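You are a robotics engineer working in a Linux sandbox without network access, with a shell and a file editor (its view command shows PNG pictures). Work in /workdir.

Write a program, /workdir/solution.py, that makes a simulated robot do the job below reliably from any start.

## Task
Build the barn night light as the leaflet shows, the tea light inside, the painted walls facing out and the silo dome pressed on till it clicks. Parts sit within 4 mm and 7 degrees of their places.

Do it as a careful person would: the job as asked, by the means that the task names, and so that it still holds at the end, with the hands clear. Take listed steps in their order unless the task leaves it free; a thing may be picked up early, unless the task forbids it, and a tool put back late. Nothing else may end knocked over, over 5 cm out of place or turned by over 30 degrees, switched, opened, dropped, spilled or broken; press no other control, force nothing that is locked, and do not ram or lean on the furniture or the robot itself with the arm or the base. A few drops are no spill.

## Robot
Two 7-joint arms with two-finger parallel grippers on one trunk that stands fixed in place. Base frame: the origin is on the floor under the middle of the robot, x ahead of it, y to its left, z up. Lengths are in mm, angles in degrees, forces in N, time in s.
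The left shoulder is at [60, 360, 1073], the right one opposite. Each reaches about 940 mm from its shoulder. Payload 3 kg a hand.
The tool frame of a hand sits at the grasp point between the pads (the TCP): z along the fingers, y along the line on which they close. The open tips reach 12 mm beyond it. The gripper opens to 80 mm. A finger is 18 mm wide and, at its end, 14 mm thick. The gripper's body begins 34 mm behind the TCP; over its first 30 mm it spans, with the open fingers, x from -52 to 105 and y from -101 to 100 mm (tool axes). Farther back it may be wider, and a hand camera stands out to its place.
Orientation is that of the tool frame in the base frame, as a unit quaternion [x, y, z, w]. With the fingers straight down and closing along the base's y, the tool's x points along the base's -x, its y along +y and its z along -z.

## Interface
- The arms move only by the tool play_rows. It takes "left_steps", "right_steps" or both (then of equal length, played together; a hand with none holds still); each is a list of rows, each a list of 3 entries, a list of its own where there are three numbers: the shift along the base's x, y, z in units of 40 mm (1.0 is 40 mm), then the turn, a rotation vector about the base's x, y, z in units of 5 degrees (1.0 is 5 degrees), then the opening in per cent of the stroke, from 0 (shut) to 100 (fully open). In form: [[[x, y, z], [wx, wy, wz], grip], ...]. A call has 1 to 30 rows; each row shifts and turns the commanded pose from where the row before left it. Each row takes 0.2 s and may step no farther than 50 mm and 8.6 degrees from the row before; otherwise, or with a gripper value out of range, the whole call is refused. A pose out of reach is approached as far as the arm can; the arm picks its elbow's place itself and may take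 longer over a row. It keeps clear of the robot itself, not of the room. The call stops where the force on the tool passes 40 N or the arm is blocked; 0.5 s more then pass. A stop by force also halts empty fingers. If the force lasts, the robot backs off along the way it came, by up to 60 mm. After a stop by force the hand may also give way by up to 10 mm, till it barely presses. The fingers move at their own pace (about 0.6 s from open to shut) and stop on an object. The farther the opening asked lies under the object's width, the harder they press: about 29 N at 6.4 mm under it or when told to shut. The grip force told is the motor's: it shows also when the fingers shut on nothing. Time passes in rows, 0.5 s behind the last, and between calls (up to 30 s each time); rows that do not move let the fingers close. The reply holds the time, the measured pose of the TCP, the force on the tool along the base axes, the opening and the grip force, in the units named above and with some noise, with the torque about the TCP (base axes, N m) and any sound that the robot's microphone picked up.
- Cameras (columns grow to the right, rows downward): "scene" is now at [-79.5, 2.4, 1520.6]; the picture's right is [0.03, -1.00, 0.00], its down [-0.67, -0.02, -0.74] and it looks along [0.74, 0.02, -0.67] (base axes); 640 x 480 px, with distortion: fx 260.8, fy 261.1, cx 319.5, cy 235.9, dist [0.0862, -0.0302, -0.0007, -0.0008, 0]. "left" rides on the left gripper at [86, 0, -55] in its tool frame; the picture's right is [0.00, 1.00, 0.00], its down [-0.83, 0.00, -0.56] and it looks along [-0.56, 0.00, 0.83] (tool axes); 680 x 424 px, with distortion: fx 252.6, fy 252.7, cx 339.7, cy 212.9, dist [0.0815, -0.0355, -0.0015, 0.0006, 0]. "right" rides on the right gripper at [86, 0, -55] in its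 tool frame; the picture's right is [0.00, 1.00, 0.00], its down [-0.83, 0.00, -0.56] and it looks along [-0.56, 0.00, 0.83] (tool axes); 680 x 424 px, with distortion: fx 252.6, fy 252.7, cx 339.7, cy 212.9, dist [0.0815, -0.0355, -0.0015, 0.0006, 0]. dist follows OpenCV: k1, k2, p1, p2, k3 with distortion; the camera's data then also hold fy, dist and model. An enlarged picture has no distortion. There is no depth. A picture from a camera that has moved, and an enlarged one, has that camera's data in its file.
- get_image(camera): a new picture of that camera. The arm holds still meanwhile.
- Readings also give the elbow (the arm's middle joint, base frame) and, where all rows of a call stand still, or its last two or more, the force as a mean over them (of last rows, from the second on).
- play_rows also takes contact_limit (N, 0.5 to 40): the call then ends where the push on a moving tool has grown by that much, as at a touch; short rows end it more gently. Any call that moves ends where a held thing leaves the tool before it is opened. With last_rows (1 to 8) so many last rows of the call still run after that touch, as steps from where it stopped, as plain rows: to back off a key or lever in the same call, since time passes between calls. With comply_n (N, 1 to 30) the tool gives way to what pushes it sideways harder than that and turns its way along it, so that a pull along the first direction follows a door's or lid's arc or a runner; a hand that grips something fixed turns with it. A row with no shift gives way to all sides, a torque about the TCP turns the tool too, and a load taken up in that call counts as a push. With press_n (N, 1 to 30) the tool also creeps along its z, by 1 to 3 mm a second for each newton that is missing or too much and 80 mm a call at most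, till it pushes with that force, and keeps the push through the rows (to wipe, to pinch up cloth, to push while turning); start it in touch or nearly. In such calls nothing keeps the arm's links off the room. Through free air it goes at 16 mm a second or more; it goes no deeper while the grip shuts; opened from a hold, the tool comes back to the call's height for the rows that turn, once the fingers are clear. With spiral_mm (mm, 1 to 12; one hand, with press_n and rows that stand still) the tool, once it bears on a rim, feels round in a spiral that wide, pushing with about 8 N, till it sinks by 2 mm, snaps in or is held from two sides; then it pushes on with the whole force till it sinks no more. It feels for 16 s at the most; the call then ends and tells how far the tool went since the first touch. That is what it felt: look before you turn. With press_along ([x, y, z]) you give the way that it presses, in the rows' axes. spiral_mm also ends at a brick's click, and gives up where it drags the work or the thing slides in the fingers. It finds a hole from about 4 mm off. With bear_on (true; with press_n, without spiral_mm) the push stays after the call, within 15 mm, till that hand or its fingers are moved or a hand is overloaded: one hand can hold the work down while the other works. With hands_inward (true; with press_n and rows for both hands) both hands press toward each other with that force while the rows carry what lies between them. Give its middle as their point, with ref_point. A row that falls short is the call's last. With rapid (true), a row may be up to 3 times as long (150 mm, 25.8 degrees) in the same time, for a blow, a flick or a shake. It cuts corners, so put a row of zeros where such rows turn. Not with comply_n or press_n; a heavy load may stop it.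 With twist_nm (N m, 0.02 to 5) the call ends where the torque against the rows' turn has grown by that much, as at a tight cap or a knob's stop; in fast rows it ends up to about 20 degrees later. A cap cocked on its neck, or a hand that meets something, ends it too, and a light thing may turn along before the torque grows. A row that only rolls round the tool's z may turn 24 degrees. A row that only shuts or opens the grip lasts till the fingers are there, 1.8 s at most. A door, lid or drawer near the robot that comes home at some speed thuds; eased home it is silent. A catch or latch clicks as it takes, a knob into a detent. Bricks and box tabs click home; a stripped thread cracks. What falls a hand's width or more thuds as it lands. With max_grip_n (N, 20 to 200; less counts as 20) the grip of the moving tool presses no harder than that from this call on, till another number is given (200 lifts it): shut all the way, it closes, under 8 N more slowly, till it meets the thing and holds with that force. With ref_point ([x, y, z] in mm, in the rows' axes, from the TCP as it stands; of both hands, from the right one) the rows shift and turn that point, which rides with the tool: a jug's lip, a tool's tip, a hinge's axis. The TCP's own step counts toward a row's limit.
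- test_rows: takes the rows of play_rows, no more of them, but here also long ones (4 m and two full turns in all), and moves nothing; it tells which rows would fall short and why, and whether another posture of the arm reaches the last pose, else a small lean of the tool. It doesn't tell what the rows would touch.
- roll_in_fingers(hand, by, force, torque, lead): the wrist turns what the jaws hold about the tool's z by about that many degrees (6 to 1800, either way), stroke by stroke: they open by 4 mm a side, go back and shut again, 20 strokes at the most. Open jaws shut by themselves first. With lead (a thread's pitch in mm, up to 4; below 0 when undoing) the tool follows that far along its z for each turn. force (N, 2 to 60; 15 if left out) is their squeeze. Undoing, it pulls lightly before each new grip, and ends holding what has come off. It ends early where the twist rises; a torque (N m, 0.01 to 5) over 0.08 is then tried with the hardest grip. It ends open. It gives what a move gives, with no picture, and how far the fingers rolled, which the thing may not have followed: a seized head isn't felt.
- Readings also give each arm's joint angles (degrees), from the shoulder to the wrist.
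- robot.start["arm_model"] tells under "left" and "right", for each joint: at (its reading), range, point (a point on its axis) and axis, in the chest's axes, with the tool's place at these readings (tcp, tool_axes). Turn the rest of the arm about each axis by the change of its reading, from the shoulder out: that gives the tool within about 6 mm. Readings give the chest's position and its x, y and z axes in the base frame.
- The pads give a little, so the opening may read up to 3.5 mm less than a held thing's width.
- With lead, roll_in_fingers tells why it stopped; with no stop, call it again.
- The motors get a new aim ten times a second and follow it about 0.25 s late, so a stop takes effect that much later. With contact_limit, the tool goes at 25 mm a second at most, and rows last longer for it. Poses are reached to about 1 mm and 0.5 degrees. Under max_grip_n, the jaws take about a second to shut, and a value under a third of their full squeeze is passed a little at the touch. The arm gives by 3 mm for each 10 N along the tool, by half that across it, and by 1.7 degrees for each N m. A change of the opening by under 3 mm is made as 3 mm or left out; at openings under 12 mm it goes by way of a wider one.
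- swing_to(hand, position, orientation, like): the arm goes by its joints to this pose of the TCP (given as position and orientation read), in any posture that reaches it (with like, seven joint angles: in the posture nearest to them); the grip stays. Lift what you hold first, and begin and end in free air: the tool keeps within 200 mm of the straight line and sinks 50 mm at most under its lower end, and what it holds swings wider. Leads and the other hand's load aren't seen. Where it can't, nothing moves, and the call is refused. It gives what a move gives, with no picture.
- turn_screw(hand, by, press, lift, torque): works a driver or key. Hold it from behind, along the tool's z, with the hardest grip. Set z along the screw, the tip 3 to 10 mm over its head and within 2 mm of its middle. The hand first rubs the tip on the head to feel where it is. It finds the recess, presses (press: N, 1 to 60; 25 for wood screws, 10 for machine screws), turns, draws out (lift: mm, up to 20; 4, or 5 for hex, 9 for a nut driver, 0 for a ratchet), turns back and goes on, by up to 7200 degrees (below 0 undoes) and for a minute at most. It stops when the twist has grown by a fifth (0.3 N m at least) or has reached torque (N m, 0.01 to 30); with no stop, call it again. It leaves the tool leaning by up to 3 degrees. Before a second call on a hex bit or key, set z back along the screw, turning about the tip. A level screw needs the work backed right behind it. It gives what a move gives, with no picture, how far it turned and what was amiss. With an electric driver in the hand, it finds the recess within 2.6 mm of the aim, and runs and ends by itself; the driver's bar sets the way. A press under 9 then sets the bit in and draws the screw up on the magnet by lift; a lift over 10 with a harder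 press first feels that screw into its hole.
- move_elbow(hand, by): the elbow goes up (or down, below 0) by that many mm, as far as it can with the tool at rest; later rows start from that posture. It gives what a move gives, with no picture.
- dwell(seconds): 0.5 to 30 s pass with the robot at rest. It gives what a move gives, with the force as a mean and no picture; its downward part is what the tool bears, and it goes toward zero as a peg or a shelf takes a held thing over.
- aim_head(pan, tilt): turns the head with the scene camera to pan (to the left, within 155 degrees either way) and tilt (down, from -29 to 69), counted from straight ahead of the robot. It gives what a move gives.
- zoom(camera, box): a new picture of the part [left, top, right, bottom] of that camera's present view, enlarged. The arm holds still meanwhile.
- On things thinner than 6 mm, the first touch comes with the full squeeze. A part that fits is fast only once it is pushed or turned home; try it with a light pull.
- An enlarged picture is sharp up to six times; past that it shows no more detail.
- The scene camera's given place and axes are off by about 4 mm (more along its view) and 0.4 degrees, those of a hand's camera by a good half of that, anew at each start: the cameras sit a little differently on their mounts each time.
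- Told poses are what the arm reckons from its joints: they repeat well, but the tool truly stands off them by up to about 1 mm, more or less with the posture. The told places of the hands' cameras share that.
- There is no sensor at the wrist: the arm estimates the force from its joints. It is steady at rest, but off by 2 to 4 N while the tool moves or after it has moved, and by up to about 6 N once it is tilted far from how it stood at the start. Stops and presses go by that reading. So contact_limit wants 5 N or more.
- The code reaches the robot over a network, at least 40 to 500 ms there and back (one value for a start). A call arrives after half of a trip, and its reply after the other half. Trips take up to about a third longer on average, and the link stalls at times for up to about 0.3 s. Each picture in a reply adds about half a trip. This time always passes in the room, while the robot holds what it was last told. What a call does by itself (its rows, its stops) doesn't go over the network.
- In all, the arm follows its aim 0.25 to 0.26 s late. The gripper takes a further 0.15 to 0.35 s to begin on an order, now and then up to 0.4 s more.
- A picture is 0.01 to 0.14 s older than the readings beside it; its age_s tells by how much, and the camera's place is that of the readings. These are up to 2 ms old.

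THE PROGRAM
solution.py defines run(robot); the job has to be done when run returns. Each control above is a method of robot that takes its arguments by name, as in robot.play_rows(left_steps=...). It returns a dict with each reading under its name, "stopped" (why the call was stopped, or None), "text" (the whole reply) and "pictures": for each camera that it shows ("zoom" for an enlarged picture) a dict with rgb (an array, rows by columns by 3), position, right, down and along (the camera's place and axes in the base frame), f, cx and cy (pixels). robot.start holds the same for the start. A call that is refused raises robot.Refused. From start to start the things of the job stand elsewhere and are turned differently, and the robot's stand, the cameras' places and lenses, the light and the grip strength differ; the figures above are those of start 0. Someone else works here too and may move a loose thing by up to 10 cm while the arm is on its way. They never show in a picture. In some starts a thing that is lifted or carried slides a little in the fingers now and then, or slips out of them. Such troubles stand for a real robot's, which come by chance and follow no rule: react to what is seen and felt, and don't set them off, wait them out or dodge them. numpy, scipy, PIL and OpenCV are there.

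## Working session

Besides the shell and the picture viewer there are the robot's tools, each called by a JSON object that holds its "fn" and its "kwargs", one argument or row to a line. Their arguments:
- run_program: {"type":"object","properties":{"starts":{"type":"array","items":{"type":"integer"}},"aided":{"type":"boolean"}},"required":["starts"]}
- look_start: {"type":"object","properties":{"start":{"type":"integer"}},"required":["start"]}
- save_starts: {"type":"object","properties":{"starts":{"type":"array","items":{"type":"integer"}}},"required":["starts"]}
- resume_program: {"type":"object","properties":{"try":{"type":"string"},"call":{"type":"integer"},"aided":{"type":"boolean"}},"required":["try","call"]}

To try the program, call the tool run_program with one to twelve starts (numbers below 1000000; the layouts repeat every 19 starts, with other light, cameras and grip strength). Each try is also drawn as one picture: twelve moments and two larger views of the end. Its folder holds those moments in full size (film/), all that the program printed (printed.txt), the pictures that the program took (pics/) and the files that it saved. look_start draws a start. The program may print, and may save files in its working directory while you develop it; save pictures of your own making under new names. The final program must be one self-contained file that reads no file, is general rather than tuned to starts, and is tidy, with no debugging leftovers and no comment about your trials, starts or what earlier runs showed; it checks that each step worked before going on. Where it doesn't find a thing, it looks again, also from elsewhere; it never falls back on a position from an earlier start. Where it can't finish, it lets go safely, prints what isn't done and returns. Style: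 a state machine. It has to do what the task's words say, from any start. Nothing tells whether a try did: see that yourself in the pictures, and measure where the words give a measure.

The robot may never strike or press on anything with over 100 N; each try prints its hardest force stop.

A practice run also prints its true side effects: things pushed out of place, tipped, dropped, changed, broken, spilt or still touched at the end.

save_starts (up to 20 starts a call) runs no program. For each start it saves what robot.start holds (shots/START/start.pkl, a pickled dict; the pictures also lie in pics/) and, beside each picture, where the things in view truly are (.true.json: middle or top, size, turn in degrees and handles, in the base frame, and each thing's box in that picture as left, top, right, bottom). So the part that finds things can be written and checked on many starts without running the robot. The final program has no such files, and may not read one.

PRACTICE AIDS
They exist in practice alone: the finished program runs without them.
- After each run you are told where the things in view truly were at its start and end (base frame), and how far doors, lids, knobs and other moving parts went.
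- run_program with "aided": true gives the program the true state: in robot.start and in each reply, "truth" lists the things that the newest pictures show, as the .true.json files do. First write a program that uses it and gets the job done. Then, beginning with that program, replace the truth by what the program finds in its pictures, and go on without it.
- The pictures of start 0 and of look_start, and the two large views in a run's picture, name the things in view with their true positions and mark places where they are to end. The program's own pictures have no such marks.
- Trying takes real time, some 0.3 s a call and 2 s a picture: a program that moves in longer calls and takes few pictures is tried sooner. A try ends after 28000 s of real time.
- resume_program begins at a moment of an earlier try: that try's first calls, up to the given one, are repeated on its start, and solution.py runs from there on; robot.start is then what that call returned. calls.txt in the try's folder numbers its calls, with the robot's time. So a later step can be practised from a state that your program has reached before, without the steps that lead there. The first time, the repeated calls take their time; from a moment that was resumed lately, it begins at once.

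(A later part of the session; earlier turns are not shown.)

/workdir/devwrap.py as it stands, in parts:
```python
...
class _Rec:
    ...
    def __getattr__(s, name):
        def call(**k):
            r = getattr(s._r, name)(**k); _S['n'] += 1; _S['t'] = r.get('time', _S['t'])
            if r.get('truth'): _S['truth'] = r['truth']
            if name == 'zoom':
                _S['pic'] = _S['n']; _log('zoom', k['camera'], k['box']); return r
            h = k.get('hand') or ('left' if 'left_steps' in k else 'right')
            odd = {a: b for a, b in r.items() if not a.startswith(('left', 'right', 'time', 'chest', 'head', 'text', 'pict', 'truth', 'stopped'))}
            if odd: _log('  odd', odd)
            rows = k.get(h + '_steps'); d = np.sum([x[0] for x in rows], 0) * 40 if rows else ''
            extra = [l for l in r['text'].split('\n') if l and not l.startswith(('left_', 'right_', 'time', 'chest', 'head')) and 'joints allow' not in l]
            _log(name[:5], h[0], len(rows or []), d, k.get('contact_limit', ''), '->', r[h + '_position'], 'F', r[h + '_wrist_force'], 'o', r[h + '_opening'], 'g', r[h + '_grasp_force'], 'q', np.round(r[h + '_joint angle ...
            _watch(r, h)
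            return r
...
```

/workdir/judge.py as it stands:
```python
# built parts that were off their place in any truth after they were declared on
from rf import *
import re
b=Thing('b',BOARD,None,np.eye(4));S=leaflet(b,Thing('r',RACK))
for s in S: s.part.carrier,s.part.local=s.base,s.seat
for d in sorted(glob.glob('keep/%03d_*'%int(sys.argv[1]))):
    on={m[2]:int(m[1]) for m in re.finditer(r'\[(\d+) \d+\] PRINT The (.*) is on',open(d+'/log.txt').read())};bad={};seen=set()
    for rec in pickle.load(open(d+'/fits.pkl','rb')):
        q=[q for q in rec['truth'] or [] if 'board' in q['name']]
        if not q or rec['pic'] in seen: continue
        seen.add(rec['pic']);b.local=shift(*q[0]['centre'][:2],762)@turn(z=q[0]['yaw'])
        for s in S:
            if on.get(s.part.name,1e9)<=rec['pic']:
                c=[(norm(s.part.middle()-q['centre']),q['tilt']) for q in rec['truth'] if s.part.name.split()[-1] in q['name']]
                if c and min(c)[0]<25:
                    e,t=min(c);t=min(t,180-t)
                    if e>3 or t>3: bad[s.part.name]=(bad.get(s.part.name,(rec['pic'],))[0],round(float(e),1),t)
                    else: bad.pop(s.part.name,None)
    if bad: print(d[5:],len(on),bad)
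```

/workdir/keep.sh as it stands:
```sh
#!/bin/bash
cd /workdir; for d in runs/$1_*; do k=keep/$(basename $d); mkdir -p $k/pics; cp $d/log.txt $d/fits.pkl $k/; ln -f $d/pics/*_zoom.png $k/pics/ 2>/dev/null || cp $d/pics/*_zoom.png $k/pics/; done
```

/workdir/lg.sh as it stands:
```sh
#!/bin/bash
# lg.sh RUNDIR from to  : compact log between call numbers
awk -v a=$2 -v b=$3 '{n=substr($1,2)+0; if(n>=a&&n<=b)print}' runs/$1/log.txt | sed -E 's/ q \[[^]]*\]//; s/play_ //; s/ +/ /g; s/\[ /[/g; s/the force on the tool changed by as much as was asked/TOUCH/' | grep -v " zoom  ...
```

```bash
cd /workdir; export OMP_NUM_THREADS=1; ./keep.sh 031; python judge.py 031; tail -1 data/tl.txt; grep -c "not found" data/th.txt;  ./lg.sh 031_start97 402 445 170 | grep -v "0.00/0/"; echo; grep -n "40 N\|force on\|passed" keep/031_start100/log.txt | cut -c1-330; echo; ./lg.sh 031_start101 26 62 170 | grep "tea light"
```

```text
68 of 94
0
[402 1045] r 2 [0 0 0] -> [605.5, -480.5, 769.6] F [-0.8, -0.1, -0.8] o 44.3 g 31.0 
[403 1047] r 6 [0.2 0. 14.1] -> [605.6, -480.1, 783.6] F [-0.5, -1.4, -1.0] o 44.3 g 31.2 
[403 1047] == carry lower white ring
[404 1050] r 10 [0.1 0.3 207.9] -> [605.7, -479.7, 991.3] F [0.6, -0.6, -0.4] o 44.3 g 30.8 
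[405 1054] r 17 [59.6 437.4 0. ] -> [664.9, -42.5, 990.7] F [-0.9, -1.2, -1.0] o 44.3 g 30.7 
[406 1056] r 6 [0. 0. -67.7] -> [665.2, -42.8, 923.5] F [-0.7, -1.3, -0.5] o 44.3 g 31.0 
[406 1056] == insert lower white ring
[407 1056] fit#296 board 0.94/202/0.91 [-0.8 -0.11 -0.16 0. 0. 0.07] @ [634.33 35.44 761.84] -91.6 true-err [0.33 -0.56 -0.16] 0.4 tilt 0
[407 1056] fit#297 lower white ring 0.87/110/0.80 [-0.58 0.29 0.35 0.02 0.02 0. ] @ [664.5 -43.88 894.28] 58.2 true-err [-0.46 -0.85 0.28] 77.2 tilt 0
[407 1056] fit#298 lower white ring 0.89/108/0.82 [-0.53 0.28 3.02 0.01 0.01 0. ] @ [664.54 -43.84 894.07] 58.2 true-err [-0.43 -0.81 0.07] 77.2 tilt 0
[407 1056] fit#299 lower white ring 0.67/111/0.52 [-0.18 0.3 4.96 0.02 -0.08 0. ] @ [664.74 -43.49 893.01] 58.2 true-err [-0.25 -0.48 -0.99] 77.2 tilt 0
[407 1056] fit#300 lower white ring 0.86/111/0.80 [2.06 0.27 0.67 0.03 -0.17 -0. ] @ [664.37 -44.11 894.58] 58.2 true-err [-0.62 -1.12 0.58] 77.2 tilt 0
[407 1056] fit#301 lower white ring 0.87/111/0.81 [2.12 0.27 3.39 0.03 -0.21 -0. ] @ [664.43 -44.03 894.42] 58.2 true-err [-0.57 -1.06 0.42] 77.2 tilt 0
[407 1056] fit#302 lower white ring 0.87/108/0.80 [-3.71 0.28 0.5 0.02 0. 0. ] @ [664.44 -43.99 894.42] 58.2 true-err [-0.53 -0.96 0.42] 77.2 tilt 0
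[407 1056] fit#303 lower white ring 0.88/110/0.81 [-3.58 0.28 3.14 0.01 -0.04 0. ] @ [664.53 -43.86 894.19] 58.2 true-err [-0.45 -0.84 0.19] 77.2 tilt 0
[407 1056] fit#304 lower white ring 0.60/111/0.51 [-2.61 0.22 4.31 0. 0.05 0. ] @ [665.07 -43.11 892.35] 58.2 true-err [0.1 -0.08 -1.65] 77.2 tilt 0
[407 1056] fit#305 lower white ring 0.86/111/0.80 [4.83 0.25 0.8 0.03 -0.29 -0.01] @ [664.31 -44.26 894.69] 58.2 true-err [-0.7 -1.3 0.69] 77.2 tilt 0
[408 1062] r 11 [-0.1 0.4 -27.5] 9.0 -> [665.4, -42.8, 896.0] F [-2.2, -0.7, 0.3] o 44.3 g 31.3 
[409 1062] fit#306 board 0.93/178/0.90 [0.01 0.06 0.15 0. 0. -0.01] @ [634.34 35.5 762.15] -91.7 true-err [0.34 -0.5 0.15] 0.3 tilt 0
[409 1062] fit#307 lower white ring 0.86/111/0.79 [-0.18 -0. 0.17 0.02 -0.07 0. ] @ [664.25 -43.8 867.36] 58.2 true-err [0.27 -0.79 0.36] 77.2 tilt 0
[409 1062] fit#308 lower white ring 0.87/111/0.80 [-0.14 -0. 3.28 0.02 -0.11 0. ] @ [664.28 -43.75 867.24] 58.2 true-err [0.3 -0.74 0.24] 77.2 tilt 0
[409 1062] fit#309 lower white ring 0.65/98/0.52 [0.23 0.14 5.11 0.01 -0.25 -0. ] @ [664.41 -43.27 866.06] 58.2 true-err [0.41 -0.3 -0.94] 77.2 tilt 0
[409 1062] fit#310 lower white ring 0.86/112/0.80 [2.62 -0.01 0.32 0.03 -0.2 0. ] @ [664.19 -43.92 867.49] 58.2 true-err [0.19 -0.94 0.49] 77.2 tilt 0
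[409 1062] fit#311 lower white ring 0.87/111/0.80 [2.68 -0.01 3.41 0.02 -0.24 0. ] @ [664.24 -43.83 867.35] 58.2 true-err [0.24 -0.86 0.35] 77.2 tilt 0
[409 1062] fit#312 lower white ring 0.85/109/0.79 [-3.15 -0. 0.17 0.02 -0.01 0. ] @ [664.25 -43.8 867.36] 58.2 true-err [0.29 -0.78 0.36] 77.2 tilt 0
[409 1062] fit#313 lower white ring 0.87/111/0.80 [-3.02 0.03 3.18 0.01 -0.05 0. ] @ [664.31 -43.65 867.14] 58.2 true-err [0.34 -0.63 0.14] 77.2 tilt 0
[409 1062] fit#314 lower white ring 0.62/110/0.51 [-2.18 0.15 4.47 0.01 0. 0. ] @ [664.63 -42.9 865.43] 58.2 true-err [0.66 0.13 -1.57] 77.2 tilt 0
[409 1062] fit#315 lower white ring 0.87/113/0.82 [5.22 -0.02 0.56 0.02 -0.33 -0. ] @ [664.02 -44.2 867.71] 58.2 true-err [0.01 -1.25 0.71] 77.2 tilt 0
[409 1062] fit#316 lower white ring 0.86/109/0.79 [-5.71 0.06 -0.09 0.01 0.09 0. ] @ [664.4 -43.44 867.09] 58.2 true-err [0.45 -0.39 0.09] 77.2 tilt 0
[410 1071] r 30 [0. 0.4 -54. ] 9.0 -> [664.9, -41.8, 841.5] F [-1.2, 0.9, -0.3] o 34.2 g 0.1 stopped in row 30 (right hand): the held thing left the tool; the commanded p
[410 1071] SLIP lower white ring tool-frame [-9.44 -0.12 49.03] at [665.0, -42.0, 777.0] tilt 0 yaw -17.0
[410 1071] PRINT Trouble: stopped in row 30 (right hand): the held thing left the tool; the commanded pose is now the measured one
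[410 1071] == recover lower white ring
[411 1073] r 2 [0 0 0] -> [664.9, -41.9, 841.5] F [-1.4, 0.9, -0.3] o 56.0 g 0.1 
[412 1075] r 8 [-0.1 0. 60. ] -> [664.7, -41.9, 901.4] F [-1.8, 1.1, 0.3] o 56.0 g 0.0 
[412 1075] == survey lower white ring
[413 1077] r 6 [-0.1 -0.1 74.2] -> [665.0, -41.8, 976.0] F [-1.6, -0.2, -0.1] o 56.0 g 0.1 
[414 1082] r 20 [-234.8 -478.1 74.2] -> [429.9, -520.1, 1050.3] F [-1.6, 0.0, 0.6] o 56.0 g 0.0 
[415 1084] swing r 0 -> [430.0, -520.1, 1050.3] F [-1.7, -0.2, 0.6] o 56.0 g 0.1 
[416 1085] aim_h r 0 -> [430.0, -520.1, 1050.3] F [-1.7, -0.2, 0.6] o 56.0 g 0.0 
[417 1085] fit#317 board 0.89/298/0.88 [0.78 0.09 0. 0. 0. -0.07] @ [635.12 35.59 762. ] -91.7 true-err [1.12 -0.41 0. ] 0.3 tilt 0
[417 1085] fit#318 rack 0.88/542/0.79 [0.03 0.02 0. 0. 0. -0.01] @ [699.36 340.1 758. ] -97.5 
[417 1085] fit#319 red ring 0.89/140/0.83 [-0.01 -0.02 0. 0. 0. 0. ] @ [641.42 -269.06 740.03] -90.0 
[417 1085] fit#320 upper white ring 1.00/142/0.99 [-0.05 0.02 0. 0. 0. 0. ] @ [758.27 -248.84 740.03] -90.0 
[417 1085] fit#321 dome 1.00/90/0.98 [0.01 -0. 0. 0. 0. 0. ] @ [697.24 -394.33 740.03] -90.0 
[417 1085] == seek lower white ring
[418 1091] l 23 [199.4 -604.6 -59.9] -> [629.3, -84.5, 990.3] F [1.0, 0.0, -0.6] o 80.0 g 0.0 
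[420 1093] move_ l 0 -> [629.4, -84.4, 990.2] F [0.8, -0.7, -0.9] o 80.0 g 0.0 left hand out of reach, approached as far as the arm can: row 1
[421 1098] l 19 [7.2 88.2 -0.1] -> [636.6, 3.1, 990.7] F [1.2, -2.5, -1.4] o 80.0 g 0.1 
[423 1100] move_ l 0 -> [636.2, 3.6, 990.1] F [1.3, -1.8, -2.0] o 80.0 g 0.1 left hand out of reach, approached as far as the arm can: row 1
[424 1104] l 15 [68.6 -11.6 -0.2] -> [705.1, -7.9, 989.9] F [1.2, -0.7, -0.9] o 80.0 g 0.0 
[425 1104] fit#322 board 0.82/806/0.79 [0.37 -1.7 0. 0. 0. 0.11] @ [633.41 35.27 762. ] -91.6 true-err [-0.59 -0.73 0. ] 0.4 tilt 0
[425 1104] fit#323 rack 0.75/32/0.59 [-0.1 -1.27 0. 0. 0. -0.19] @ [698.11 340.36 758. ] -97.7 
[425 1104] best#330 lower white ring True 0.85/391 @ [663.77 -43.17 777.58] tilt 0 true-err [-1.23 -1.17 0.58] 83.7 tilt 0 off 
[425 1104] cpu 9.2
[425 1104] == check lower white ring
[426 1119] r 17 [186.4 399.4 -71.9] -> [616.3, -120.2, 978.2] F [-1.1, -1.6, 0.1] o 56.0 g 0.1 
[427 1119] fit#331 board 0.86/304/0.76 [0.6 0.57 0.06 0. 0. -0. ] @ [634.01 35.84 762.06] -91.6 true-err [0.01 -0.16 0.06] 0.4 tilt 0
[427 1119] fit#332 lower white ring 0.96/101/0.92 [-0.25 -0.02 0.7 -0.03 -1. -0. ] @ [664.29 -42.84 762.79] 66.7 true-err [-0.82 -1.07 0.78] 83.7 tilt 0
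[427 1119] == press lower white ring
[427 1119] PRINT Trouble: the lower white ring does not go home
[427 1119] == recover lower white ring
[427 1119] == survey lower white ring
[428 1121] move_ l 0 -> [704.9, -7.8, 989.8] F [2.6, 1.1, -2.4] o 80.0 g 0.1 left hand out of reach, approached as far as the arm can: row 1
[429 1127] l 24 [-275. 528. 60.1] -> [430.0, 520.4, 1049.8] F [2.2, -1.9, -2.4] o 80.0 g 0.0 
[430 1128] swing l 0 -> [430.1, 520.0, 1050.0] F [1.8, -1.0, -2.1] o 80.0 g 0.0 
[431 1130] move_ r 0 -> [616.2, -120.1, 977.9] F [-1.0, -0.2, 0.0] o 56.0 g 0.0 right hand out of reach, approached as far as the arm can: row 1
[432 1134] r 17 [-186.3 -399.6 71.9] -> [430.0, -520.4, 1050.3] F [-2.3, 0.6, 0.8] o 56.0 g 0.0 
[433 1135] swing r 0 -> [430.0, -520.2, 1050.2] F [-1.4, -0.9, 0.9] o 56.0 g 0.1 
[434 1137] aim_h r 0 -> [430.0, -520.2, 1050.3] F [-1.3, -0.8, 0.8] o 56.0 g 0.1 
[435 1137] fit#333 board 0.89/298/0.86 [1.13 -0.26 0. 0. 0. -0.11] @ [635.14 35.58 762. ] -91.7 true-err [1.14 -0.42 0. ] 0.3 tilt 0
[435 1137] fit#334 rack 0.89/543/0.81 [1.24 -0.29 0. 0. 0. 0.19] @ [699.35 340.07 758. ] -97.5 
[435 1137] fit#335 red ring 0.89/140/0.83 [0.02 0.01 0. 0. 0. 0. ] @ [641.43 -269.05 740.03] -90.0 
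[435 1137] fit#336 upper white ring 0.99/142/0.97 [0. -0.01 0. 0. 0. 0. ] @ [758.27 -248.86 740.03] -90.0 
[435 1137] fit#337 dome 1.00/90/0.98 [0.02 0.02 0. 0. 0. 0. ] @ [697.26 -394.31 740.03] -90.0 
[435 1137] == seek lower white ring
[436 1143] l 23 [199.7 -604.8 -60. ] -> [629.7, -84.7, 989.4] F [0.4, -0.4, -2.4] o 80.0 g 0.1 
[438 1145] move_ l 0 -> [629.6, -84.6, 989.8] F [1.7, -2.3, -3.0] o 80.0 g 0.1 left hand out of reach, approached as far as the arm can: row 1
[439 1150] l 19 [7.2 88.3 0.2] -> [637.0, 3.5, 990.2] F [1.7, -3.2, -2.6] o 80.0 g 0.0 
[441 1152] move_ l 0 -> [637.0, 3.3, 990.5] F [1.9, -1.7, -3.0] o 80.0 g 0.1 left hand out of reach, approached as far as the arm can: row 1
[442 1156] l 15 [68.5 -11.6 -0.2] -> [704.9, -7.9, 989.8] F [2.0, -0.4, -0.9] o 80.0 g 0.0 
[443 1156] fit#338 board 0.82/801/0.79 [0.61 -1.7 0. 0. 0. 0.09] @ [633.42 35.03 762. ] -91.6 true-err [-0.58 -0.97 0. ] 0.4 tilt 0
[443 1156] fit#339 rack 0.79/34/0.64 [0.18 -1.21 0. 0. 0. -0.14] @ [698.13 340.06 758. ] -97.6 
[443 1156] best#346 lower white ring True 0.84/398 @ [663.76 -43.45 777.58] tilt 0 true-err [-1.24 -1.45 0.58] 85.4 tilt 0 off 
[443 1156] cpu 7.4
[443 1156] == check lower white ring
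[444 1169] r 17 [186.3 399.2 -71.9] -> [615.8, -120.5, 977.2] F [-1.3, 0.2, 1.2] o 56.0 g 0.0 
[445 1169] fit#347 board 0.84/304/0.74 [0.65 0.84 0.09 0. 0. -0. ] @ [634.07 35.86 762.09] -91.6 true-err [0.07 -0.14 0.09] 0.4 tilt 0
[445 1169] fit#348 lower white ring 0.96/103/0.92 [-0.24 -0.01 0.76 -0.14 -0.86 0. ] @ [664.33 -42.84 762.88] 68.4 true-err [-0.79 -1.04 0.88] 85.4 tilt 0
[445 1169] == press lower white ring
[445 1169] PRINT Trouble: the lower white ring does not go home
[445 1169] == recover lower white ring
[445 1169] == survey lower white ring

381:[181 393] play_ l 30 [ -0.1   0.  -26. ] 9.0 -> [764.1, 165.9, 828.4] F [2.6, -0.8, 4.4] o 0.0 g 24.1 q [14 49  2 80 -1 51 -5] stopped in row 30 (left hand): the force on the tool changed by as much as was asked; the commanded pose now lies on the row's line, as far along as the tool got
828:[396 837]   odd {'stops so far': '1, the hardest at 40 N'}
829:[396 837] play_ l 2 [0 0 0]  -> [661.7, 455.6, 803.8] F [1.4, -0.6, 1.1] o 7.9 g 33.4 q [ -15   34    6  112    5   35 -105] stops so far: 1, the hardest at 40 N | stopped in row 1 (left hand): the force on the tool passed its limit at 40 N (the readings are from after the stop); the commanded pose is now the measured one
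830:[397 839]   odd {'stops so far': '1, the hardest at 40 N'}
831:[397 839] play_ l 6 [ 0.1  0.  14. ]  -> [662.0, 455.6, 817.7] F [2.1, -1.9, -0.5] o 7.9 g 33.5 q [ -16   33    6  113    5   36 -105] stops so far: 1, the hardest at 40 N
833:[398 842]   odd {'stops so far': '1, the hardest at 40 N'}
834:[398 842] play_ l 10 [  0.2   0.  198.8]  -> [661.6, 455.8, 1017.4] F [1.4, -0.7, -0.5] o 7.9 g 33.1 q [ -17   14    7  108    5   59 -103] stops so far: 1, the hardest at 40 N
835:[399 845]   odd {'stops so far': '1, the hardest at 40 N'}
836:[399 845] play_ l 11 [  87.7 -233.1   -0.2]  -> [749.8, 222.6, 1016.6] F [1.2, -0.8, 1.2] o 7.9 g 32.3 q [  -2   32   15   82   -2   68 -100] stops so far: 1, the hardest at 40 N
837:[400 848]   odd {'stops so far': '1, the hardest at 40 N'}
838:[400 848] play_ l 10 [  -0.1    0.  -166.9]  -> [750.0, 222.5, 849.7] F [2.0, -0.1, 3.3] o 7.9 g 32.9 q [ -1  44  14  88  -5  50 -99] stops so far: 1, the hardest at 40 N
844:[402 851]   odd {'stops so far': '1, the hardest at 40 N'}
845:[402 851] play_ l 11 [ -0.3  -1.  -27.1] 9.0 -> [749.4, 221.4, 822.7] F [2.8, -1.3, 2.3] o 7.9 g 32.5 q [ -1  47  13  88  -5  48 -99] stops so far: 1, the hardest at 40 N
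850:[404 857]   odd {'stops so far': '1, the hardest at 40 N'}
851:[404 857] play_ l 22 [  0.    0.  -15.9] 9.0 -> [749.8, 221.5, 808.3] F [0.8, -2.2, 5.5] o 7.9 g 32.6 q [  0  48  13  87  -5  47 -99] stops so far: 1, the hardest at 40 N
853:[405 858]   odd {'stops so far': '1, the hardest at 40 N'}
854:[405 858] play_ l 2 [0 0 0]  -> [749.4, 221.8, 806.6] F [1.5, -1.5, 2.4] o 18.0 g 0.1 q [  0  48  13  87  -5  46 -99] stops so far: 1, the hardest at 40 N
855:[406 860]   odd {'stops so far': '1, the hardest at 40 N'}
856:[406 860] play_ l 8 [-0.1  0.  60. ]  -> [748.9, 221.4, 867.5] F [1.9, -0.1, 0.0] o 18.0 g 0.2 q [ -1  42  14  88  -5  52 -99] stops so far: 1, the hardest at 40 N
858:[407 862]   odd {'stops so far': '1, the hardest at 40 N'}
859:[407 862] play_ l 7 [ -0.3  -0.3 106.8]  -> [749.0, 221.4, 973.5] F [2.5, -0.8, 1.5] o 18.0 g 0.1 q [ -2  34  16  85  -3  63 -99] stops so far: 1, the hardest at 40 N
860:[408 865]   odd {'stops so far': '1, the hardest at 40 N'}
861:[408 865] play_ l 7 [-0.2 82.   4.4]  -> [748.6, 303.3, 977.8] F [0.8, -2.2, 1.6] o 18.0 g 0.0 q [ -3  30   9  90  -5  60 -82] stops so far: 1, the hardest at 40 N
869:[410 867]   odd {'stops so far': '1, the hardest at 40 N'}
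870:[410 867] play_ l 8 [-87.3  86.8 -51.7]  -> [661.5, 390.5, 925.8] F [1.9, -2.2, 1.8] o 21.1 g 0.0 q [ -3  20   3 115 -19  47 -78] stops so far: 1, the hardest at 40 N
871:[411 869]   odd {'stops so far': '1, the hardest at 40 N'}
872:[411 869] play_ l 6 [  0.   -0.1 -62.8]  -> [661.6, 389.7, 863.7] F [1.4, -1.1, 2.7] o 21.1 g 0.1 q [  0  26   0 116 -20  40 -76] stops so far: 1, the hardest at 40 N
875:[413 871]   odd {'stops so far': '1, the hardest at 40 N'}
876:[413 871] play_ l 6 [  0.1   0.2 -27.3]  -> [661.5, 390.2, 835.9] F [1.6, -1.2, 2.3] o 21.1 g 0.0 q [  0  29  -1 115 -21  37 -74] stops so far: 1, the hardest at 40 N
877:[414 874]   odd {'stops so far': '1, the hardest at 40 N'}
878:[414 874] play_ l 12 [  0.   0. -29.] 9.0 -> [661.8, 390.0, 807.4] F [1.3, -0.8, 2.9] o 21.1 g 0.1 q [  0  33  -1 114 -22  34 -73] stops so far: 1, the hardest at 40 N
879:[415 876]   odd {'stops so far': '1, the hardest at 40 N'}
880:[415 876] play_ l 4 [-0.1  0.1 -4. ] 9.0 -> [661.8, 390.1, 803.8] F [2.4, -0.7, 2.0] o 21.1 g 0.0 q [  0  33  -1 114 -22  34 -73] stops so far: 1, the hardest at 40 N
881:[416 877]   odd {'stops so far': '1, the hardest at 40 N'}
882:[416 877] play_ l 2 [0 0 0]  -> [661.7, 390.0, 803.0] F [2.4, -0.5, 2.3] o 7.9 g 33.1 q [  0  34  -1 114 -22  34 -73] stops so far: 1, the hardest at 40 N
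883:[417 879]   odd {'stops so far': '1, the hardest at 40 N'}
884:[417 879] play_ l 6 [ 0.1 -0.2 13.8]  -> [661.3, 390.4, 816.9] F [1.1, -1.2, -0.8] o 7.9 g 32.7 q [  0  32  -1 115 -22  35 -73] stops so far: 1, the hardest at 40 N
886:[418 882]   odd {'stops so far': '1, the hardest at 40 N'}
887:[418 882] play_ l 10 [ -0.3   0.3 198.7]  -> [661.1, 389.9, 1016.2] F [2.2, -0.8, -0.7] o 7.9 g 33.0 q [ -2  12   2 111 -16  58 -81] stops so far: 1, the hardest at 40 N
888:[419 886]   odd {'stops so far': '1, the hardest at 40 N'}
889:[419 886] play_ l 16 [  -7.3 -404.9   -0.1]  -> [653.8, -15.1, 1015.5] F [1.4, 0.1, 2.7] o 7.9 g 32.9 q [ 24  34  16  80 -22  73 -67] stops so far: 1, the hardest at 40 N
890:[420 888]   odd {'stops so far': '1, the hardest at 40 N'}
891:[420 888] play_ l 10 [   0.1    0.1 -166.8]  -> [653.6, -14.5, 848.3] F [2.8, -1.1, 2.1] o 7.9 g 33.0 q [ 25  45  13  85 -27  57 -61] stops so far: 1, the hardest at 40 N
< truncated lines 141-192 >
...6, 825.4] F [0.3, -1.7, 3.4] o 18.4 g 0.1 q [ -22   33    7  110   -7   36 -101] stops so far: 1, the hardest at 40 N
982:[455 959]   odd {'stops so far': '1, the hardest at 40 N'}
983:[455 959] play_ l 4 [-0.1 -0.1 -4. ] 9.0 -> [662.5, 523.0, 821.4] F [0.5, -1.0, 2.8] o 18.4 g 0.1 q [ -21   34    6  110   -6   36 -102] stops so far: 1, the hardest at 40 N
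984:[456 961]   odd {'stops so far': '1, the hardest at 40 N'}
985:[456 961] play_ l 2 [0 0 0]  -> [662.3, 523.6, 821.4] F [1.2, -1.4, 2.0] o 7.9 g 33.5 q [ -21   34    6  110   -6   36 -102] stops so far: 1, the hardest at 40 N
986:[457 963]   odd {'stops so far': '1, the hardest at 40 N'}
987:[457 963] play_ l 6 [-0.2  0.3 13.9]  -> [662.2, 523.6, 835.6] F [0.7, -0.7, -1.8] o 7.9 g 33.3 q [ -22   32    7  111   -6   38 -102] stops so far: 1, the hardest at 40 N
989:[458 965]   odd {'stops so far': '1, the hardest at 40 N'}
990:[458 965] play_ l 10 [ -0.1   0.  198.7]  -> [661.9, 523.3, 1034.4] F [1.9, 0.3, 0.6] o 7.9 g 33.4 q [ -23   15    8  104   -2   61 -104] stops so far: 1, the hardest at 40 N
991:[459 969]   odd {'stops so far': '1, the hardest at 40 N'}
992:[459 969] play_ l 15 [ 153.7 -325.3   -0.1]  -> [815.5, 197.7, 1033.4] F [0.8, 0.5, 2.0] o 7.9 g 32.7 q [  4  50  16  50 -12  82 -95] stops so far: 1, the hardest at 40 N
993:[460 972]   odd {'stops so far': '1, the hardest at 40 N'}
994:[460 972] play_ l 10 [   0.1    0.1 -166.7]  -> [816.0, 198.7, 867.3] F [1.5, -0.5, 2.9] o 7.9 g 33.5 q [  3  57  15  62 -14  62 -94] stops so far: 1, the hardest at 40 N
999:[462 975]   odd {'stops so far': '1, the hardest at 40 N'}
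1000:[462 975] play_ l 11 [ -0.3   0.4 -27.6] 9.0 -> [815.4, 198.8, 839.6] F [3.1, -1.1, 2.3] o 7.9 g 32.1 q [  3  59  15  62 -14  60 -94] stops so far: 1, the hardest at 40 N
1004:[464 980]   odd {'stops so far': '1, the hardest at 40 N'}
1005:[464 980] play_ l 22 [  0.1  -0.1 -15.5] 9.0 -> [816.0, 199.0, 825.4] F [2.2, -0.8, 4.2] o 7.9 g 32.8 q [  3  61  14  62 -14  59 -94] stops so far: 1, the hardest at 40 N
1007:[465 982]   odd {'stops so far': '1, the hardest at 40 N'}
1008:[465 982] play_ l 2 [0 0 0]  -> [816.0, 198.9, 824.4] F [1.4, -1.3, 1.5] o 18.0 g 0.0 q [  3  61  14  62 -14  59 -94] stops so far: 1, the hardest at 40 N
1009:[466 984]   odd {'stops so far': '1, the hardest at 40 N'}
1010:[466 984] play_ l 8 [ 0.2  0.2 60. ]  -> [816.0, 199.0, 884.4] F [2.2, -0.9, -0.3] o 18.0 g 0.0 q [  3  55  15  62 -14  64 -94] stops so far: 1, the hardest at 40 N
1012:[467 986]   odd {'stops so far': '1, the hardest at 40 N'}
1013:[467 986] play_ l 6 [ 0.1  0.  88.8]  -> [816.1, 199.4, 973.6] F [1.1, -0.6, -0.2] o 18.0 g 0.0 q [  3  50  16  58 -13  73 -95] stops so far: 1, the hardest at 40 N
1014:[468 988]   odd {'stops so far': '1, the hardest at 40 N'}
1015:[468 988] play_ l 7 [-1.2 75.4  4.8]  -> [815.0, 273.7, 977.9] F [0.1, -2.1, 0.0] o 18.0 g 0.0 q [ -1  46  12  65  -9  70 -79] stops so far: 1, the hardest at 40 N
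1023:[470 995]   odd {'stops so far': '1, the hardest at 40 N'}
1024:[470 995] play_ l 29 [-219.    68.3   -1.3]  -> [596.0, 342.4, 976.5] F [2.7, -1.6, 1.6] o 21.1 g 0.1 q [  6   5  -7 127  18  50  76] stops so far: 1, the hardest at 40 N
1025:[471 998]   odd {'stops so far': '1, the hardest at 40 N'}
1026:[471 998] play_ l 9 [   0.     0.  -127.3]  -> [596.0, 342.9, 849.5] F [1.0, 0.5, 2.6] o 21.1 g 0.1 q [  5  20  -5 129  27  34  67] stops so far: 1, the hardest at 40 N
1029:[473 1000]   odd {'stops so far': '1, the hardest at 40 N'}
1030:[473 1000] play_ l 6 [ -0.1   0.2 -33.5]  -> [595.7, 342.6, 816.0] F [2.6, 0.0, 3.4] o 21.1 g 0.1 q [  4  24  -3 128  29  31  65] stops so far: 1, the hardest at 40 N
1031:[474 1002]   odd {'stops so far': '1, the hardest at 40 N'}
1032:[474 1002] play_ l 10 [  0.    0.  -22.6] 9.0 -> [595.3, 342.9, 793.4] F [1.2, -0.1, 3.6] o 21.1 g 0.0 q [  3  27  -2 127  31  28  63] stops so far: 1, the hardest at 40 N
1033:[475 1004]   odd {'stops so far': '1, the hardest at 40 N'}
1034:[475 1004] play_ l 4 [ 0.1  0.  -4. ] 9.0 -> [596.0, 342.8, 788.8] F [1.7, 0.0, 3.6] o 21.1 g 0.1 q [  3  28  -2 127  31  28  63] stops so far: 1, the hardest at 40 N
1035:[476 1005]   odd {'stops so far': '1, the hardest at 40 N'}
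1036:[476 1005] play_ l 2 [0 0 0]  -> [596.0, 342.8, 788.8] F [1.8, 0.0, 2.9] o 8.3 g 32.8 q [  3  28  -2 127  31  28  63] stops so far: 1, the hardest at 40 N
1037:[477 1007]   odd {'stops so far': '1, the hardest at 40 N'}
1038:[477 1007] play_ l 6 [ 0.1 -0.1 13.7]  -> [596.0, 343.3, 803.1] F [1.4, -1.5, -0.7] o 8.3 g 32.8 q [  4  26  -3 128  30  30  64] stops so far: 1, the hardest at 40 N
1039:[478 1008]   odd {'stops so far': '1, the hardest at 40 N'}
1040:[478 1008] play_ l 4 [ 0.   0.4 20.2]  -> [596.1, 342.6, 822.6] F [0.9, -0.3, 0.4] o 8.3 g 33.2 q [  4  23  -4 128  29  32  65] stops so far: 1, the hardest at 40 N
1041:[479 1011]   odd {'stops so far': '1, the hardest at 40 N'}
1042:[479 1011] play_ l 7 [81.5 -0.5 59.6]  -> [677.4, 343.1, 882.8] F [-0.3, -0.1, 0.3] o 8.3 g 32.8 q [  5  27  -6 111  23  45  72] stops so far: 1, the hardest at 40 N
1044:[480 1013]   odd {'stops so far': '1, the hardest at 40 N'}
1045:[480 1013] play_ l 7 [ -0.1   0.4 118.8]  -> [677.3, 343.1, 1001.3] F [1.6, -0.4, -0.1] o 8.3 g 33.3 q [  6  16  -8 108  18  58  78] stops so far: 1, the hardest at 40 N
1046:[481 1015]   odd {'stops so far': '1, the hardest at 40 N'}
1047:[481 1015] play_ l 7 [  18.4 -110.7    0. ]  -> [695.6, 231.6, 1001.5] F [0.9, 1.7, 1.4] o 8.3 g 32.8 q [10 23 -2 98 16 64 69] stops so far: 1, the hardest at 40 N
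1048:[482 1017]   odd {'stops so far': '1, the hardest at 40 N'}
1049:[482 1017] play_ l 10 [   0.     0.2 -167. ]  -> [696.1, 232.6, 834.7] F [0.9, -0.6, 2.3] o 8.3 g 33.3 q [ 10  37  -1 101  19  46  64] stops so far: 1, the hardest at 40 N
1054:[484 1021]   odd {'stops so far': '1, the hardest at 40 N'}
1055:[484 1021] play_ l 11 [ -0.1   0.1 -27.5] 9.0 -> [695.4, 232.3, 806.4] F [3.2, -2.0, 3.4] o 8.3 g 33.1 q [ 10  40   0 101  19  44  63] stops so far: 1, the hardest at 40 N
1059:[486 1026]   odd {'stops so far': '1, the hardest at 40 N'}
1060:[486 1026] play_ l 22 [  0.3   0.1 -15.8] 9.0 -> [695.8, 232.3, 792.8] F [1.9, -2.0, 5.5] o 8.3 g 33.2 q [ 10  42   0 100  19  43  63] stops so far: 1, the hardest at 40 N
1062:[487 1028]   odd {'stops so far': '1, the hardest at 40 N'}
1063:[487 1028] play_ l 2 [0 0 0]  -> [695.8, 232.8, 791.0] F [2.2, 0.3, 2.2] o 18.2 g 0.2 q [ 10  42   0 100  19  42  63] stops so far: 1, the hardest at 40 N
1064:[488 1030]   odd {'stops so far': '1, the hardest at 40 N'}
1065:[488 1030] play_ l 8 [ 0.1  0.  60. ]  -> [695.9, 232.6, 851.0] F [1.3, 0.6, -0.1] o 18.2 g 0.1 q [ 10  35  -1 102  18  48  64] stops so far: 1, the hardest at 40 N
1067:[489 1032]   odd {'stops so far': '1, the hardest at 40 N'}
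1068:[489 1032] play_ l 7 [  0.   -0.1 123. ]  -> [696.2, 232.9, 973.7] F [1.7, 0.0, 1.4] o 18.2 g 0.1 q [11 24 -3 99 16 60 68] stops so far: 1, the hardest at 40 N
1069:[490 1034]   odd {'stops so far': '1, the hardest at 40 N'}
1070:[490 1034] play_ l 6 [-44.7 -78.8   4. ]  -> [651.0, 153.7, 978.5] F [3.9, -0.1, 1.3] o 18.2 g 0.0 q [ 22  19  -3 108   1  54  79] stops so far: 1, the hardest at 40 N
1078:[492 1038]   odd {'stops so far': '1, the hardest at 40 N'}
1079:[492 1038] play_ l 15 [-53.9 352.2  -4.7]  -> [597.6, 506.5, 973.7] F [1.4, -2.2, 0.9] o 68.2 g 0.1 q [ -5   8 -11 123   2  48 -17] stops so far: 1, the hardest at 40 N
1080:[493 1041]   odd {'stops so far': '1, the hardest at 40 N'}
1081:[493 1041] play_ l 9 [   0.    -0.1 -129. ]  -> [597.5, 506.2, 844.2] F [1.9, -0.9, 1.8] o 68.2 g 0.1 q [ -6  23  -9 126   6  32 -20] stops so far: 1, the hardest at 40 N
1084:[495 1043]   odd {'stops so far': '1, the hardest at 40 N'}
1085:[495 1043] play_ l 6 [  0.3  -0.3 -28.6]  -> [597.6, 504.9, 816.2] F [1.9, 0.4, 2.2] o 68.2 g 0.0 q [ -6  26  -8 125   7  29 -20] stops so far: 1, the hardest at 40 N
1086:[496 1046]   odd {'stops so far': '1, the hardest at 40 N'}
1087:[496 1046] play_ l 12 [  0.    0.2 -27.6] 9.0 -> [597.6, 505.8, 788.0] F [1.8, -0.9, 4.0] o 68.2 g 0.0 q [ -7  30  -7 124   8  26 -21] stops so far: 1, the hardest at 40 N
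1088:[497 1048]   odd {'stops so far': '1, the hardest at 40 N'}
1089:[497 1048] play_ l 4 [ 0.   0.  -3.9] 9.0 -> [597.6, 505.6, 784.4] F [1.5, 0.3, 4.2] o 68.2 g 0.1 q [ -8  31  -7 124   8  26 -22] stops so far: 1, the hardest at 40 N
1090:[498 1050]   odd {'stops so far': '1, the hardest at 40 N'}
1091:[498 1050] play_ l 2 [0 0 0]  -> [597.6, 505.6, 784.5] F [1.5, 0.4, 4.4] o 54.7 g 32.7 q [ -8  31  -7 124   8  26 -22] stops so far: 1, the hardest at 40 N
1092:[499 1052]   odd {'stops so far': '1, the hardest at 40 N'}
1093:[499 1052] play_ l 6 [ 0.  -0.1 14.2]  -> [597.8, 505.3, 798.4] F [0.8, -0.3, 0.3] o 54.7 g 32.8 q [ -8  29  -7 125   8  27 -21] stops so far: 1, the hardest at 40 N
1094:[500 1053]   odd {'stops so far': '1, the hardest at 40 N'}
1095:[500 1053] play_ l 4 [ 0.1 -0.3 19.9]  -> [597.6, 505.1, 818.4] F [2.6, -1.6, -0.6] o 54.7 g 33.1 q [ -7  26  -8 125   7  29 -21] stops so far: 1, the hardest at 40 N
1096:[501 1055]   odd {'stops so far': '1, the hardest at 40 N'}
1097:[501 1055] play_ l 6 [66.2 -0.1 60. ]  -> [664.2, 505.4, 878.4] F [0.9, -0.8, 0.5] o 54.7 g 32.8 q [ -6  27  -8 111   6  42 -18] stops so far: 1, the hardest at 40 N
1099:[502 1057]   odd {'stops so far': '1, the hardest at 40 N'}
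1100:[502 1057] play_ l 7 [  0.1   0.2 118.9]  -> [663.7, 505.2, 996.8] F [2.1, -0.7, -0.8] o 54.7 g 32.8 q [ -5  17  -9 108   3  56 -16] stops so far: 1, the hardest at 40 N
1101:[503 1061]   odd {'stops so far': '1, the hardest at 40 N'}
1102:[503 1061] play_ l 18 [ -39.1 -449.8    0.1]  -> [625.2, 55.5, 997.4] F [1.6, 0.6, 0.4] o 54.7 g 32.5 q [ 20  20   9 103  -3  57   9] stops so far: 1, the hardest at 40 N
1103:[504 1064]   odd {'stops so far': '1, the hardest at 40 N'}
1104:[504 1064] play_ l 10 [   0.    0. -167.]  -> [625.1, 55.6, 829.9] F [2.0, -0.9, 2.3] o 54.7 g 32.5 q [ 23  35   5 106  -5  39  10] stops so far: 1, the hardest at 40 N
1109:[506 1067]   odd {'stops so far': '1, the hardest at 40 N'}
1110:[506 1067] play_ l 11 [  0.5  -0.7 -27.6] 9.0 -> [625.9, 55.2, 802.5] F [2.0, 0.8, 2.1] o 54.7 g 32.7 q [ 24  38   5 105  -6  36  10] stops so far: 1, the hardest at 40 N
1114:[508 1073]   odd {'stops so far': '1, the hardest at 40 N'}
1115:[508 1073] play_ l 22 [  0.2   0.  -15.9] 9.0 -> [625.9, 55.2, 788.4] F [1.4, 0.5, 7.2] o 54.7 g 32.8 q [ 23  40   5 105  -6  35  10] stops so far: 1, the hardest at 40 N
1117:[509 1074]   odd {'stops so far': '1, the hardest at 40 N'}
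1118:[509 1074] play_ l 2 [0 0 0]  -> [625.9, 55.2, 786.3] F [1.9, -0.4, 2.1] o 65.9 g 0.1 q [ 23  40   5 105  -6  35  10] stops so far: 1, the hardest at 40 N
1119:[510 1077]   odd {'stops so far': '1, the hardest at 40 N'}
1120:[510 1077] play_ l 8 [ 0.1  0.2 60. ]  -> [625.7, 55.4, 846.9] F [1.9, -0.1, 0.1] o 65.9 g 0.1 q [ 23  33   6 106  -5  40  10] stops so far: 1, the hardest at 40 N
1122:[511 1079]   odd {'stops so far': '1, the hardest at 40 N'}
1123:[511 1079] play_ l 7 [ -0.2   0.  126.8]  -> [625.3, 55.2, 973.5] F [2.3, -1.2, -0.1] o 65.9 g 0.1 q [ 22  22   7 104  -3  54   9] stops so far: 1, the hardest at 40 N
1124:[512 1081]   odd {'stops so far': '1, the hardest at 40 N'}
1125:[512 1081] play_ l 6 [-77.6  43.9   4.7]  -> [548.5, 99.6, 978.4] F [2.7, -1.8, 1.2] o 65.9 g 0.2 q [ 20   7   8 124  -1  49  -1] stops so far: 1, the hardest at 40 N
1132:[514 1085]   odd {'stops so far': '1, the hardest at 40 N'}
1133:[514 1085] play_ l 17 [-118.1  420.7   71.9]  -> [429.8, 519.8, 1050.7] F [3.0, -0.6, 1.0] o 65.9 g 0.1 q [ -6 -25 -16 146  -8  58 -17] stops so far: 1, the hardest at 40 N
1134:[515 1086]   odd {'stops so far': '1, the hardest at 40 N'}
1135:[515 1086] swing l 0   -> [429.6, 519.6, 1050.3] F [1.2, -0.9, 1.5] o 65.9 g 0.1 q [-23 -24   0 147   0  57 -23] stops so far: 1, the hardest at 40 N

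[26 64] fit#44 tea light 0.94/133/0.88 [12.27 0.31 0. 0. 0. 0. ] @ [645.86 -111.3 740. ] -90.0 true-err [0.86 0.7 0.5 ] 5.0 tilt 0
[26 64] == pick tea light
[29 75] fit#54 tea light 0.00/141/0.00 [0. 0. 0. 0. 0. 0.] @ [645.86 -111.3 740. ] 0.0 
[29 75] PRINT Trouble: the tea light is not where it was
[29 75] == recover tea light
[29 75] == survey tea light
[34 86] fit#57 tea light 0.00/133/0.00 [0. 0. 0. 0. 0. 0.] @ [645.86 -111.3 740. ] 0.0 
[34 86] fit#64 tea light 0.95/133/0.92 [0.52 0.46 0. 0. 0. 0. ] @ [679.67 -170.19 740. ] -90.0 true-err [0.67 0.81 0.5 ] 5.0 tilt 0
[34 86] == choose tea light
[34 86] == pick tea light
[37 97] fit#65 tea light 0.85/141/0.77 [-1.71 -0.29 0. 0. 0. 0. ] @ [677.95 -170.48 740. ] -45.0 true-err [-1.05 0.52 0.5 ] 50.0 tilt 0
[39 100] fit#66 tea light 0.94/138/0.88 [0.04 -0.11 0. 0. 0. 0. ] @ [677.99 -170.59 740. ] -45.0 true-err [-1.01 0.41 0.5 ] 50.0 tilt 0
[43 110] == carry tea light
[46 118] == insert tea light
[47 118] fit#68 tea light 0.65/124/0.53 [0.1 0.56 0.14 0.04 -0.01 0. ] @ [825.91 68.78 794.61] -21.4 true-err [-1.19 -0.23 0.1 ] 50.6 tilt 0
[47 118] fit#69 tea light 0.64/124/0.52 [0.22 0.55 3.34 0.05 -0.01 0. ] @ [826.02 68.73 794.49] -21.4 true-err [-1.08 -0.29 -0.01] 50.6 tilt 0
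[47 118] fit#70 tea light 0.64/123/0.52 [2.69 0.56 0.37 0.04 -0.05 -0. ] @ [825.53 68.92 794.83] -21.4 true-err [-1.58 -0.08 0.33] 50.6 tilt 0
[47 118] fit#71 tea light 0.65/127/0.52 [-2.17 0.48 -0.21 0.03 0.01 0. ] @ [826.54 68.44 794.26] -21.4 true-err [-0.55 -0.57 -0.24] 50.6 tilt 0
[47 118] fit#72 tea light 0.55/126/0.41 [-1.33 0.35 2.53 0. 0.03 0. ] @ [827.27 68. 793.68] -21.4 true-err [0.19 -1. -0.82] 50.6 tilt 0
[49 123] fit#74 tea light 0.83/127/0.77 [-0.06 0.02 0.04 0.03 -0.09 0. ] @ [824.86 68.23 768. ] -21.9 true-err [-1.27 0.22 0.5 ] 50.1 tilt 0
[49 123] fit#75 tea light 0.82/126/0.76 [0.05 0.01 3.4 0.03 -0.11 -0. ] @ [824.96 68.18 767.91] -21.9 true-err [-1.16 0.17 0.41] 50.1 tilt 0
[49 123] fit#76 tea light 0.83/125/0.78 [2.54 0.03 0.23 0.03 -0.06 -0. ] @ [824.48 68.4 768.19] -21.9 true-err [-1.63 0.38 0.69] 50.1 tilt 0
[49 123] fit#77 tea light 0.83/127/0.77 [-2.62 0.01 -0.11 0.03 -0.06 0. ] @ [825.25 68.07 767.85] -21.9 true-err [-0.86 0.05 0.35] 50.1 tilt 0
[49 123] fit#78 tea light 0.83/126/0.76 [-2.23 -0.02 3.04 0.02 -0.15 -0. ] @ [825.64 67.87 767.56] -21.9 true-err [-0.49 -0.13 0.06] 50.1 tilt 0
[49 123] fit#79 tea light 0.70/125/0.61 [4.02 0.09 0.72 0.03 -0.02 -0. ] @ [823.08 69.02 768.67] -21.9 true-err [-3.03 1. 1.17] 50.1 tilt 0
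[49 123] fit#80 tea light 0.57/127/0.47 [-3.14 -0.07 -0.85 0.01 -0.11 -0. ] @ [827.54 67.05 767.12] -21.9 true-err [1.41 -0.96 -0.38] 50.1 tilt 0
[50 128] == release tea light
[52 133] == check tea light
[55 137] fit#82 tea light 0.98/115/0.96 [0.17 -0.08 -0.34 -0.61 0.6 -0. ] @ [824.62 68.3 757.73] -81.8 true-err [-1.17 0.14 0.23] -9.8 tilt 0
[55 137] PRINT The tea light is on the board.
[55 137] == choose tea light
```

```bash
cd /workdir; export OMP_NUM_THREADS=1; sed -i "s/            if odd: _log('  odd', odd)/            if 'heard' in odd: _log('  odd', odd['heard'])/; s/and 'joints allow' not in l\]/and 'joints allow' not in l and 'stops so far' not in l]/" devwrap.py; ./lg.sh 031_start100 390 403 150 | grep -v "odd" | cut -c1-150; grep -l "passed its limit" keep/0[23]*/log.txt | while read f; do echo $f $(grep -B3 "passed its limit" $f | grep -v odd | cut -c1-100 | tail -2); done; sed -n '/^FENCE = /,/^ROOF/p' src/1_kit.py; ./lg.sh 031_start99 584 642 200 | grep "best#\|PRINT\|route"
```

```text
[390 828] l 16 [231.3 -62.9 -175.1] -> [661.6, 456.7, 874.7] F [0.8, -1.2, 3.3] o 20.2 g 0.0 
[391 830] l 4 [-0.1 0.1 -11.2] -> [661.7, 456.9, 863.3] F [1.4, -1.2, 3.3] o 20.2 g 0.0 
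[392 830] fit#287 rack 0.88/404/0.84 [0.45 -1.76 -0. 0. 0. -0.27] @ [696.67 422.7 758. ] -90.5 
[393 832] l 6 [0.5 -1.5 -26.9] -> [661.6, 455.8, 836.4] F [1.3, -0.9, 3.1] o 20.2 g 0.0 
[394 835] l 12 [0. -0.1 -29. ] 9.0 -> [661.8, 455.5, 808.0] F [1.4, -1.1, 2.3] o 20.2 g 0.1 
[395 836] l 4 [0. 0. -4.1] 9.0 -> [661.6, 455.6, 803.9] F [1.6, -1.5, 1.9] o 20.2 g 0.0 
[396 837] l 2 [0 0 0] -> [661.7, 455.6, 803.8] F [1.4, -0.6, 1.1] o 7.9 g 33.4 stops so far: 1, the hardest at 40 N | stopped in row 1 (left hand): th
[397 839] l 6 [0.1 0. 14. ] -> [662.0, 455.6, 817.7] F [2.1, -1.9, -0.5] o 7.9 g 33.5 stops so far: 1, the hardest at 40 N
[397 839] == carry left sunflower
[398 842] l 10 [0.2 0. 198.8] -> [661.6, 455.8, 1017.4] F [1.4, -0.7, -0.5] o 7.9 g 33.1 stops so far: 1, the hardest at 40 N
[399 845] l 11 [87.7 -233.1 -0.2] -> [749.8, 222.6, 1016.6] F [1.2, -0.8, 1.2] o 7.9 g 32.3 stops so far: 1, the hardest at 40 N
[400 848] l 10 [-0.1 0. -166.9] -> [750.0, 222.5, 849.7] F [2.0, -0.1, 3.3] o 7.9 g 32.9 stops so far: 1, the hardest at 40 N
[400 848] == insert left sunflower
[401 848] fit#288 board 0.65/187/0.56 [-0.09 -0.93 0.58 0. 0. -0.14] @ [714.84 100.25 762.58] -111.6 true-err [-0.16 -0.75 0.58] 0.4 tilt 0
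[401 848] fit#289 left sunflower 0.86/90/0.53 [-0.2 0.42 -0.2 0.03 0.01 -0. ] @ [749.94 222.05 804.07] -111.4 true-err [-0.06 -0.89 0.32] -0.4 tilt 0
[401 848] fit#290 left sunflower 0.86/90/0.53 [0.06 0.42 2.08 0.03 -0.04 -0. ] @ [749.83 221.78 803.67] -111.4 true-err [-0.15 -1.15 -0.08] -0.4 tilt 
[402 851] l 11 [-0.3 -1. -27.1] 9.0 -> [749.4, 221.4, 822.7] F [2.8, -1.3, 2.3] o 7.9 g 32.5 stops so far: 1, the hardest at 40 N
[403 851] fit#291 board 0.67/199/0.53 [0.17 -0.03 0.16 0. 0. 0.05] @ [715.01 100.22 762.16] -111.5 true-err [0.01 -0.78 0.16] 0.5 tilt 0
[403 851] fit#292 left sunflower 0.84/90/0.57 [-0.09 0.02 -0.01 -0.02 -0.04 0.01] @ [749.44 220.77 776. ] -111.3 true-err [-0.53 -1.15 0.25] -0.3 tilt
[403 851] fit#293 left sunflower 0.84/90/0.57 [0.05 0.02 2.21 -0.01 -0.02 0.01] @ [749.39 220.66 775.73] -111.3 true-err [-0.58 -1.27 -0.02] -0.3 tilt
keep/020_start20/log.txt [96 208] play_ l 7 [ -0.6 0.2 -43.7] -> [807.2, 311.2, 875.7] F [2.1, -1.9, 3.2] o 20.5 q [ -3 4 [96 208] TROUBLE stopped in row 6 (left hand): the force on the tool passed its limit at 50 N (the r
keep/023_start13/log.txt [952 2265] == release right fence [953 2266] play_ l 2 [0 0 0] -> [589.6, -10.2, 788.5] F [1.1, -0.7, 0.2] o 58.2 q [ 26 41 9 103
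keep/026_start35/log.txt [42 91] == release tea light [43 92] play_ l 2 [0 0 0] -> [843.7, 43.8, 776.1] F [-0.5, 1.4, 1.8] o 46.4 g 0.0 q [ 8 78 30 4
keep/026_start42/log.txt [42 87] == release tea light [43 89] play_ l 2 [0 0 0] -> [827.8, 109.0, 776.0] F [-0.1, 0.2, 0.4] o 46.5 g 0.5 q [20 66 -4 62
keep/026_start43/log.txt [42 97] == release tea light [43 98] play_ l 2 [0 0 0] -> [873.0, 109.8, 776.3] F [-1.9, 0.2, 2.4] o 46.3 g 0.1 q [20 76 -6 45
keep/026_start44/log.txt [42 102] == release tea light [43 104] play_ l 2 [0 0 0] -> [825.7, 68.5, 776.6] F [-0.8, 1.0, 0.0] o 45.6 g 0.0 q [ 8 72 23
keep/029_start67/log.txt [732 1821] play_ l 16 [ 0. 0. -21.] 9.0 -> [647.5, 183.3, 778.4] F [-2.3, 3.1, 5.3] o 0.0 g 18.6 [733 1822] play_ l 6 [26.81 22.5 0. ] -> [656.0, 189.6, 778.5] F [-0.1, 0.8, -0.8] o 3.1 g 1.8 q
keep/031_start100/log.txt [395 836] play_ l 4 [ 0. 0. -4.1] 9.0 -> [661.6, 455.6, 803.9] F [1.6, -1.5, 1.9] o 20.2 g 0.0 q [396 837] play_ l 2 [0 0 0] -> [661.7, 455.6, 803.8] F [1.4, -0.6, 1.1] o 7.9 g 33.4 q [ -15 34
FENCE = Shape(
    peg(19, 0, -TAB), box(28, 4, (0, 6), WHITE), box(28, 4, (20, 26), WHITE),
    *[plate(oblong(x, 16, 4, 16) + [(x, 37)], WHITE) for x in (-22.5, -7.5, 7.5, 22.5)])
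ROOF = Shape(
[584 1374] PRINT Trouble: stopped in row 6 (left hand): the held thing left the tool; the commanded pose is now the measured one
[596 1396] best#411 right fence True 0.83/584 @ [578.74 416.92 745.46] tilt 90 true-err [0.74 0.92 1.46] -0.0 tilt 90 off 
[604 1444] best#414 right fence True 0.88/967 @ [578.14 416.15 745.07] tilt 89 true-err [0.14 0.15 1.07] -0.0 tilt 90 off 
[604 1444] route l w56 @[0 -6 3] z[0. 1. 0.] c1.4 > r w56 @[0 0 28] z[0. 0. -1.] c0.5
[615 1496] route l w56 @[0 -6 3] z[0. 1. 0.] c1.4 > r w56 @[0 0 28] z[0. 0. -1.] c0.5
[640 1561] PRINT The right fence is on the board.
[642 1568] PRINT All parts are on.
```

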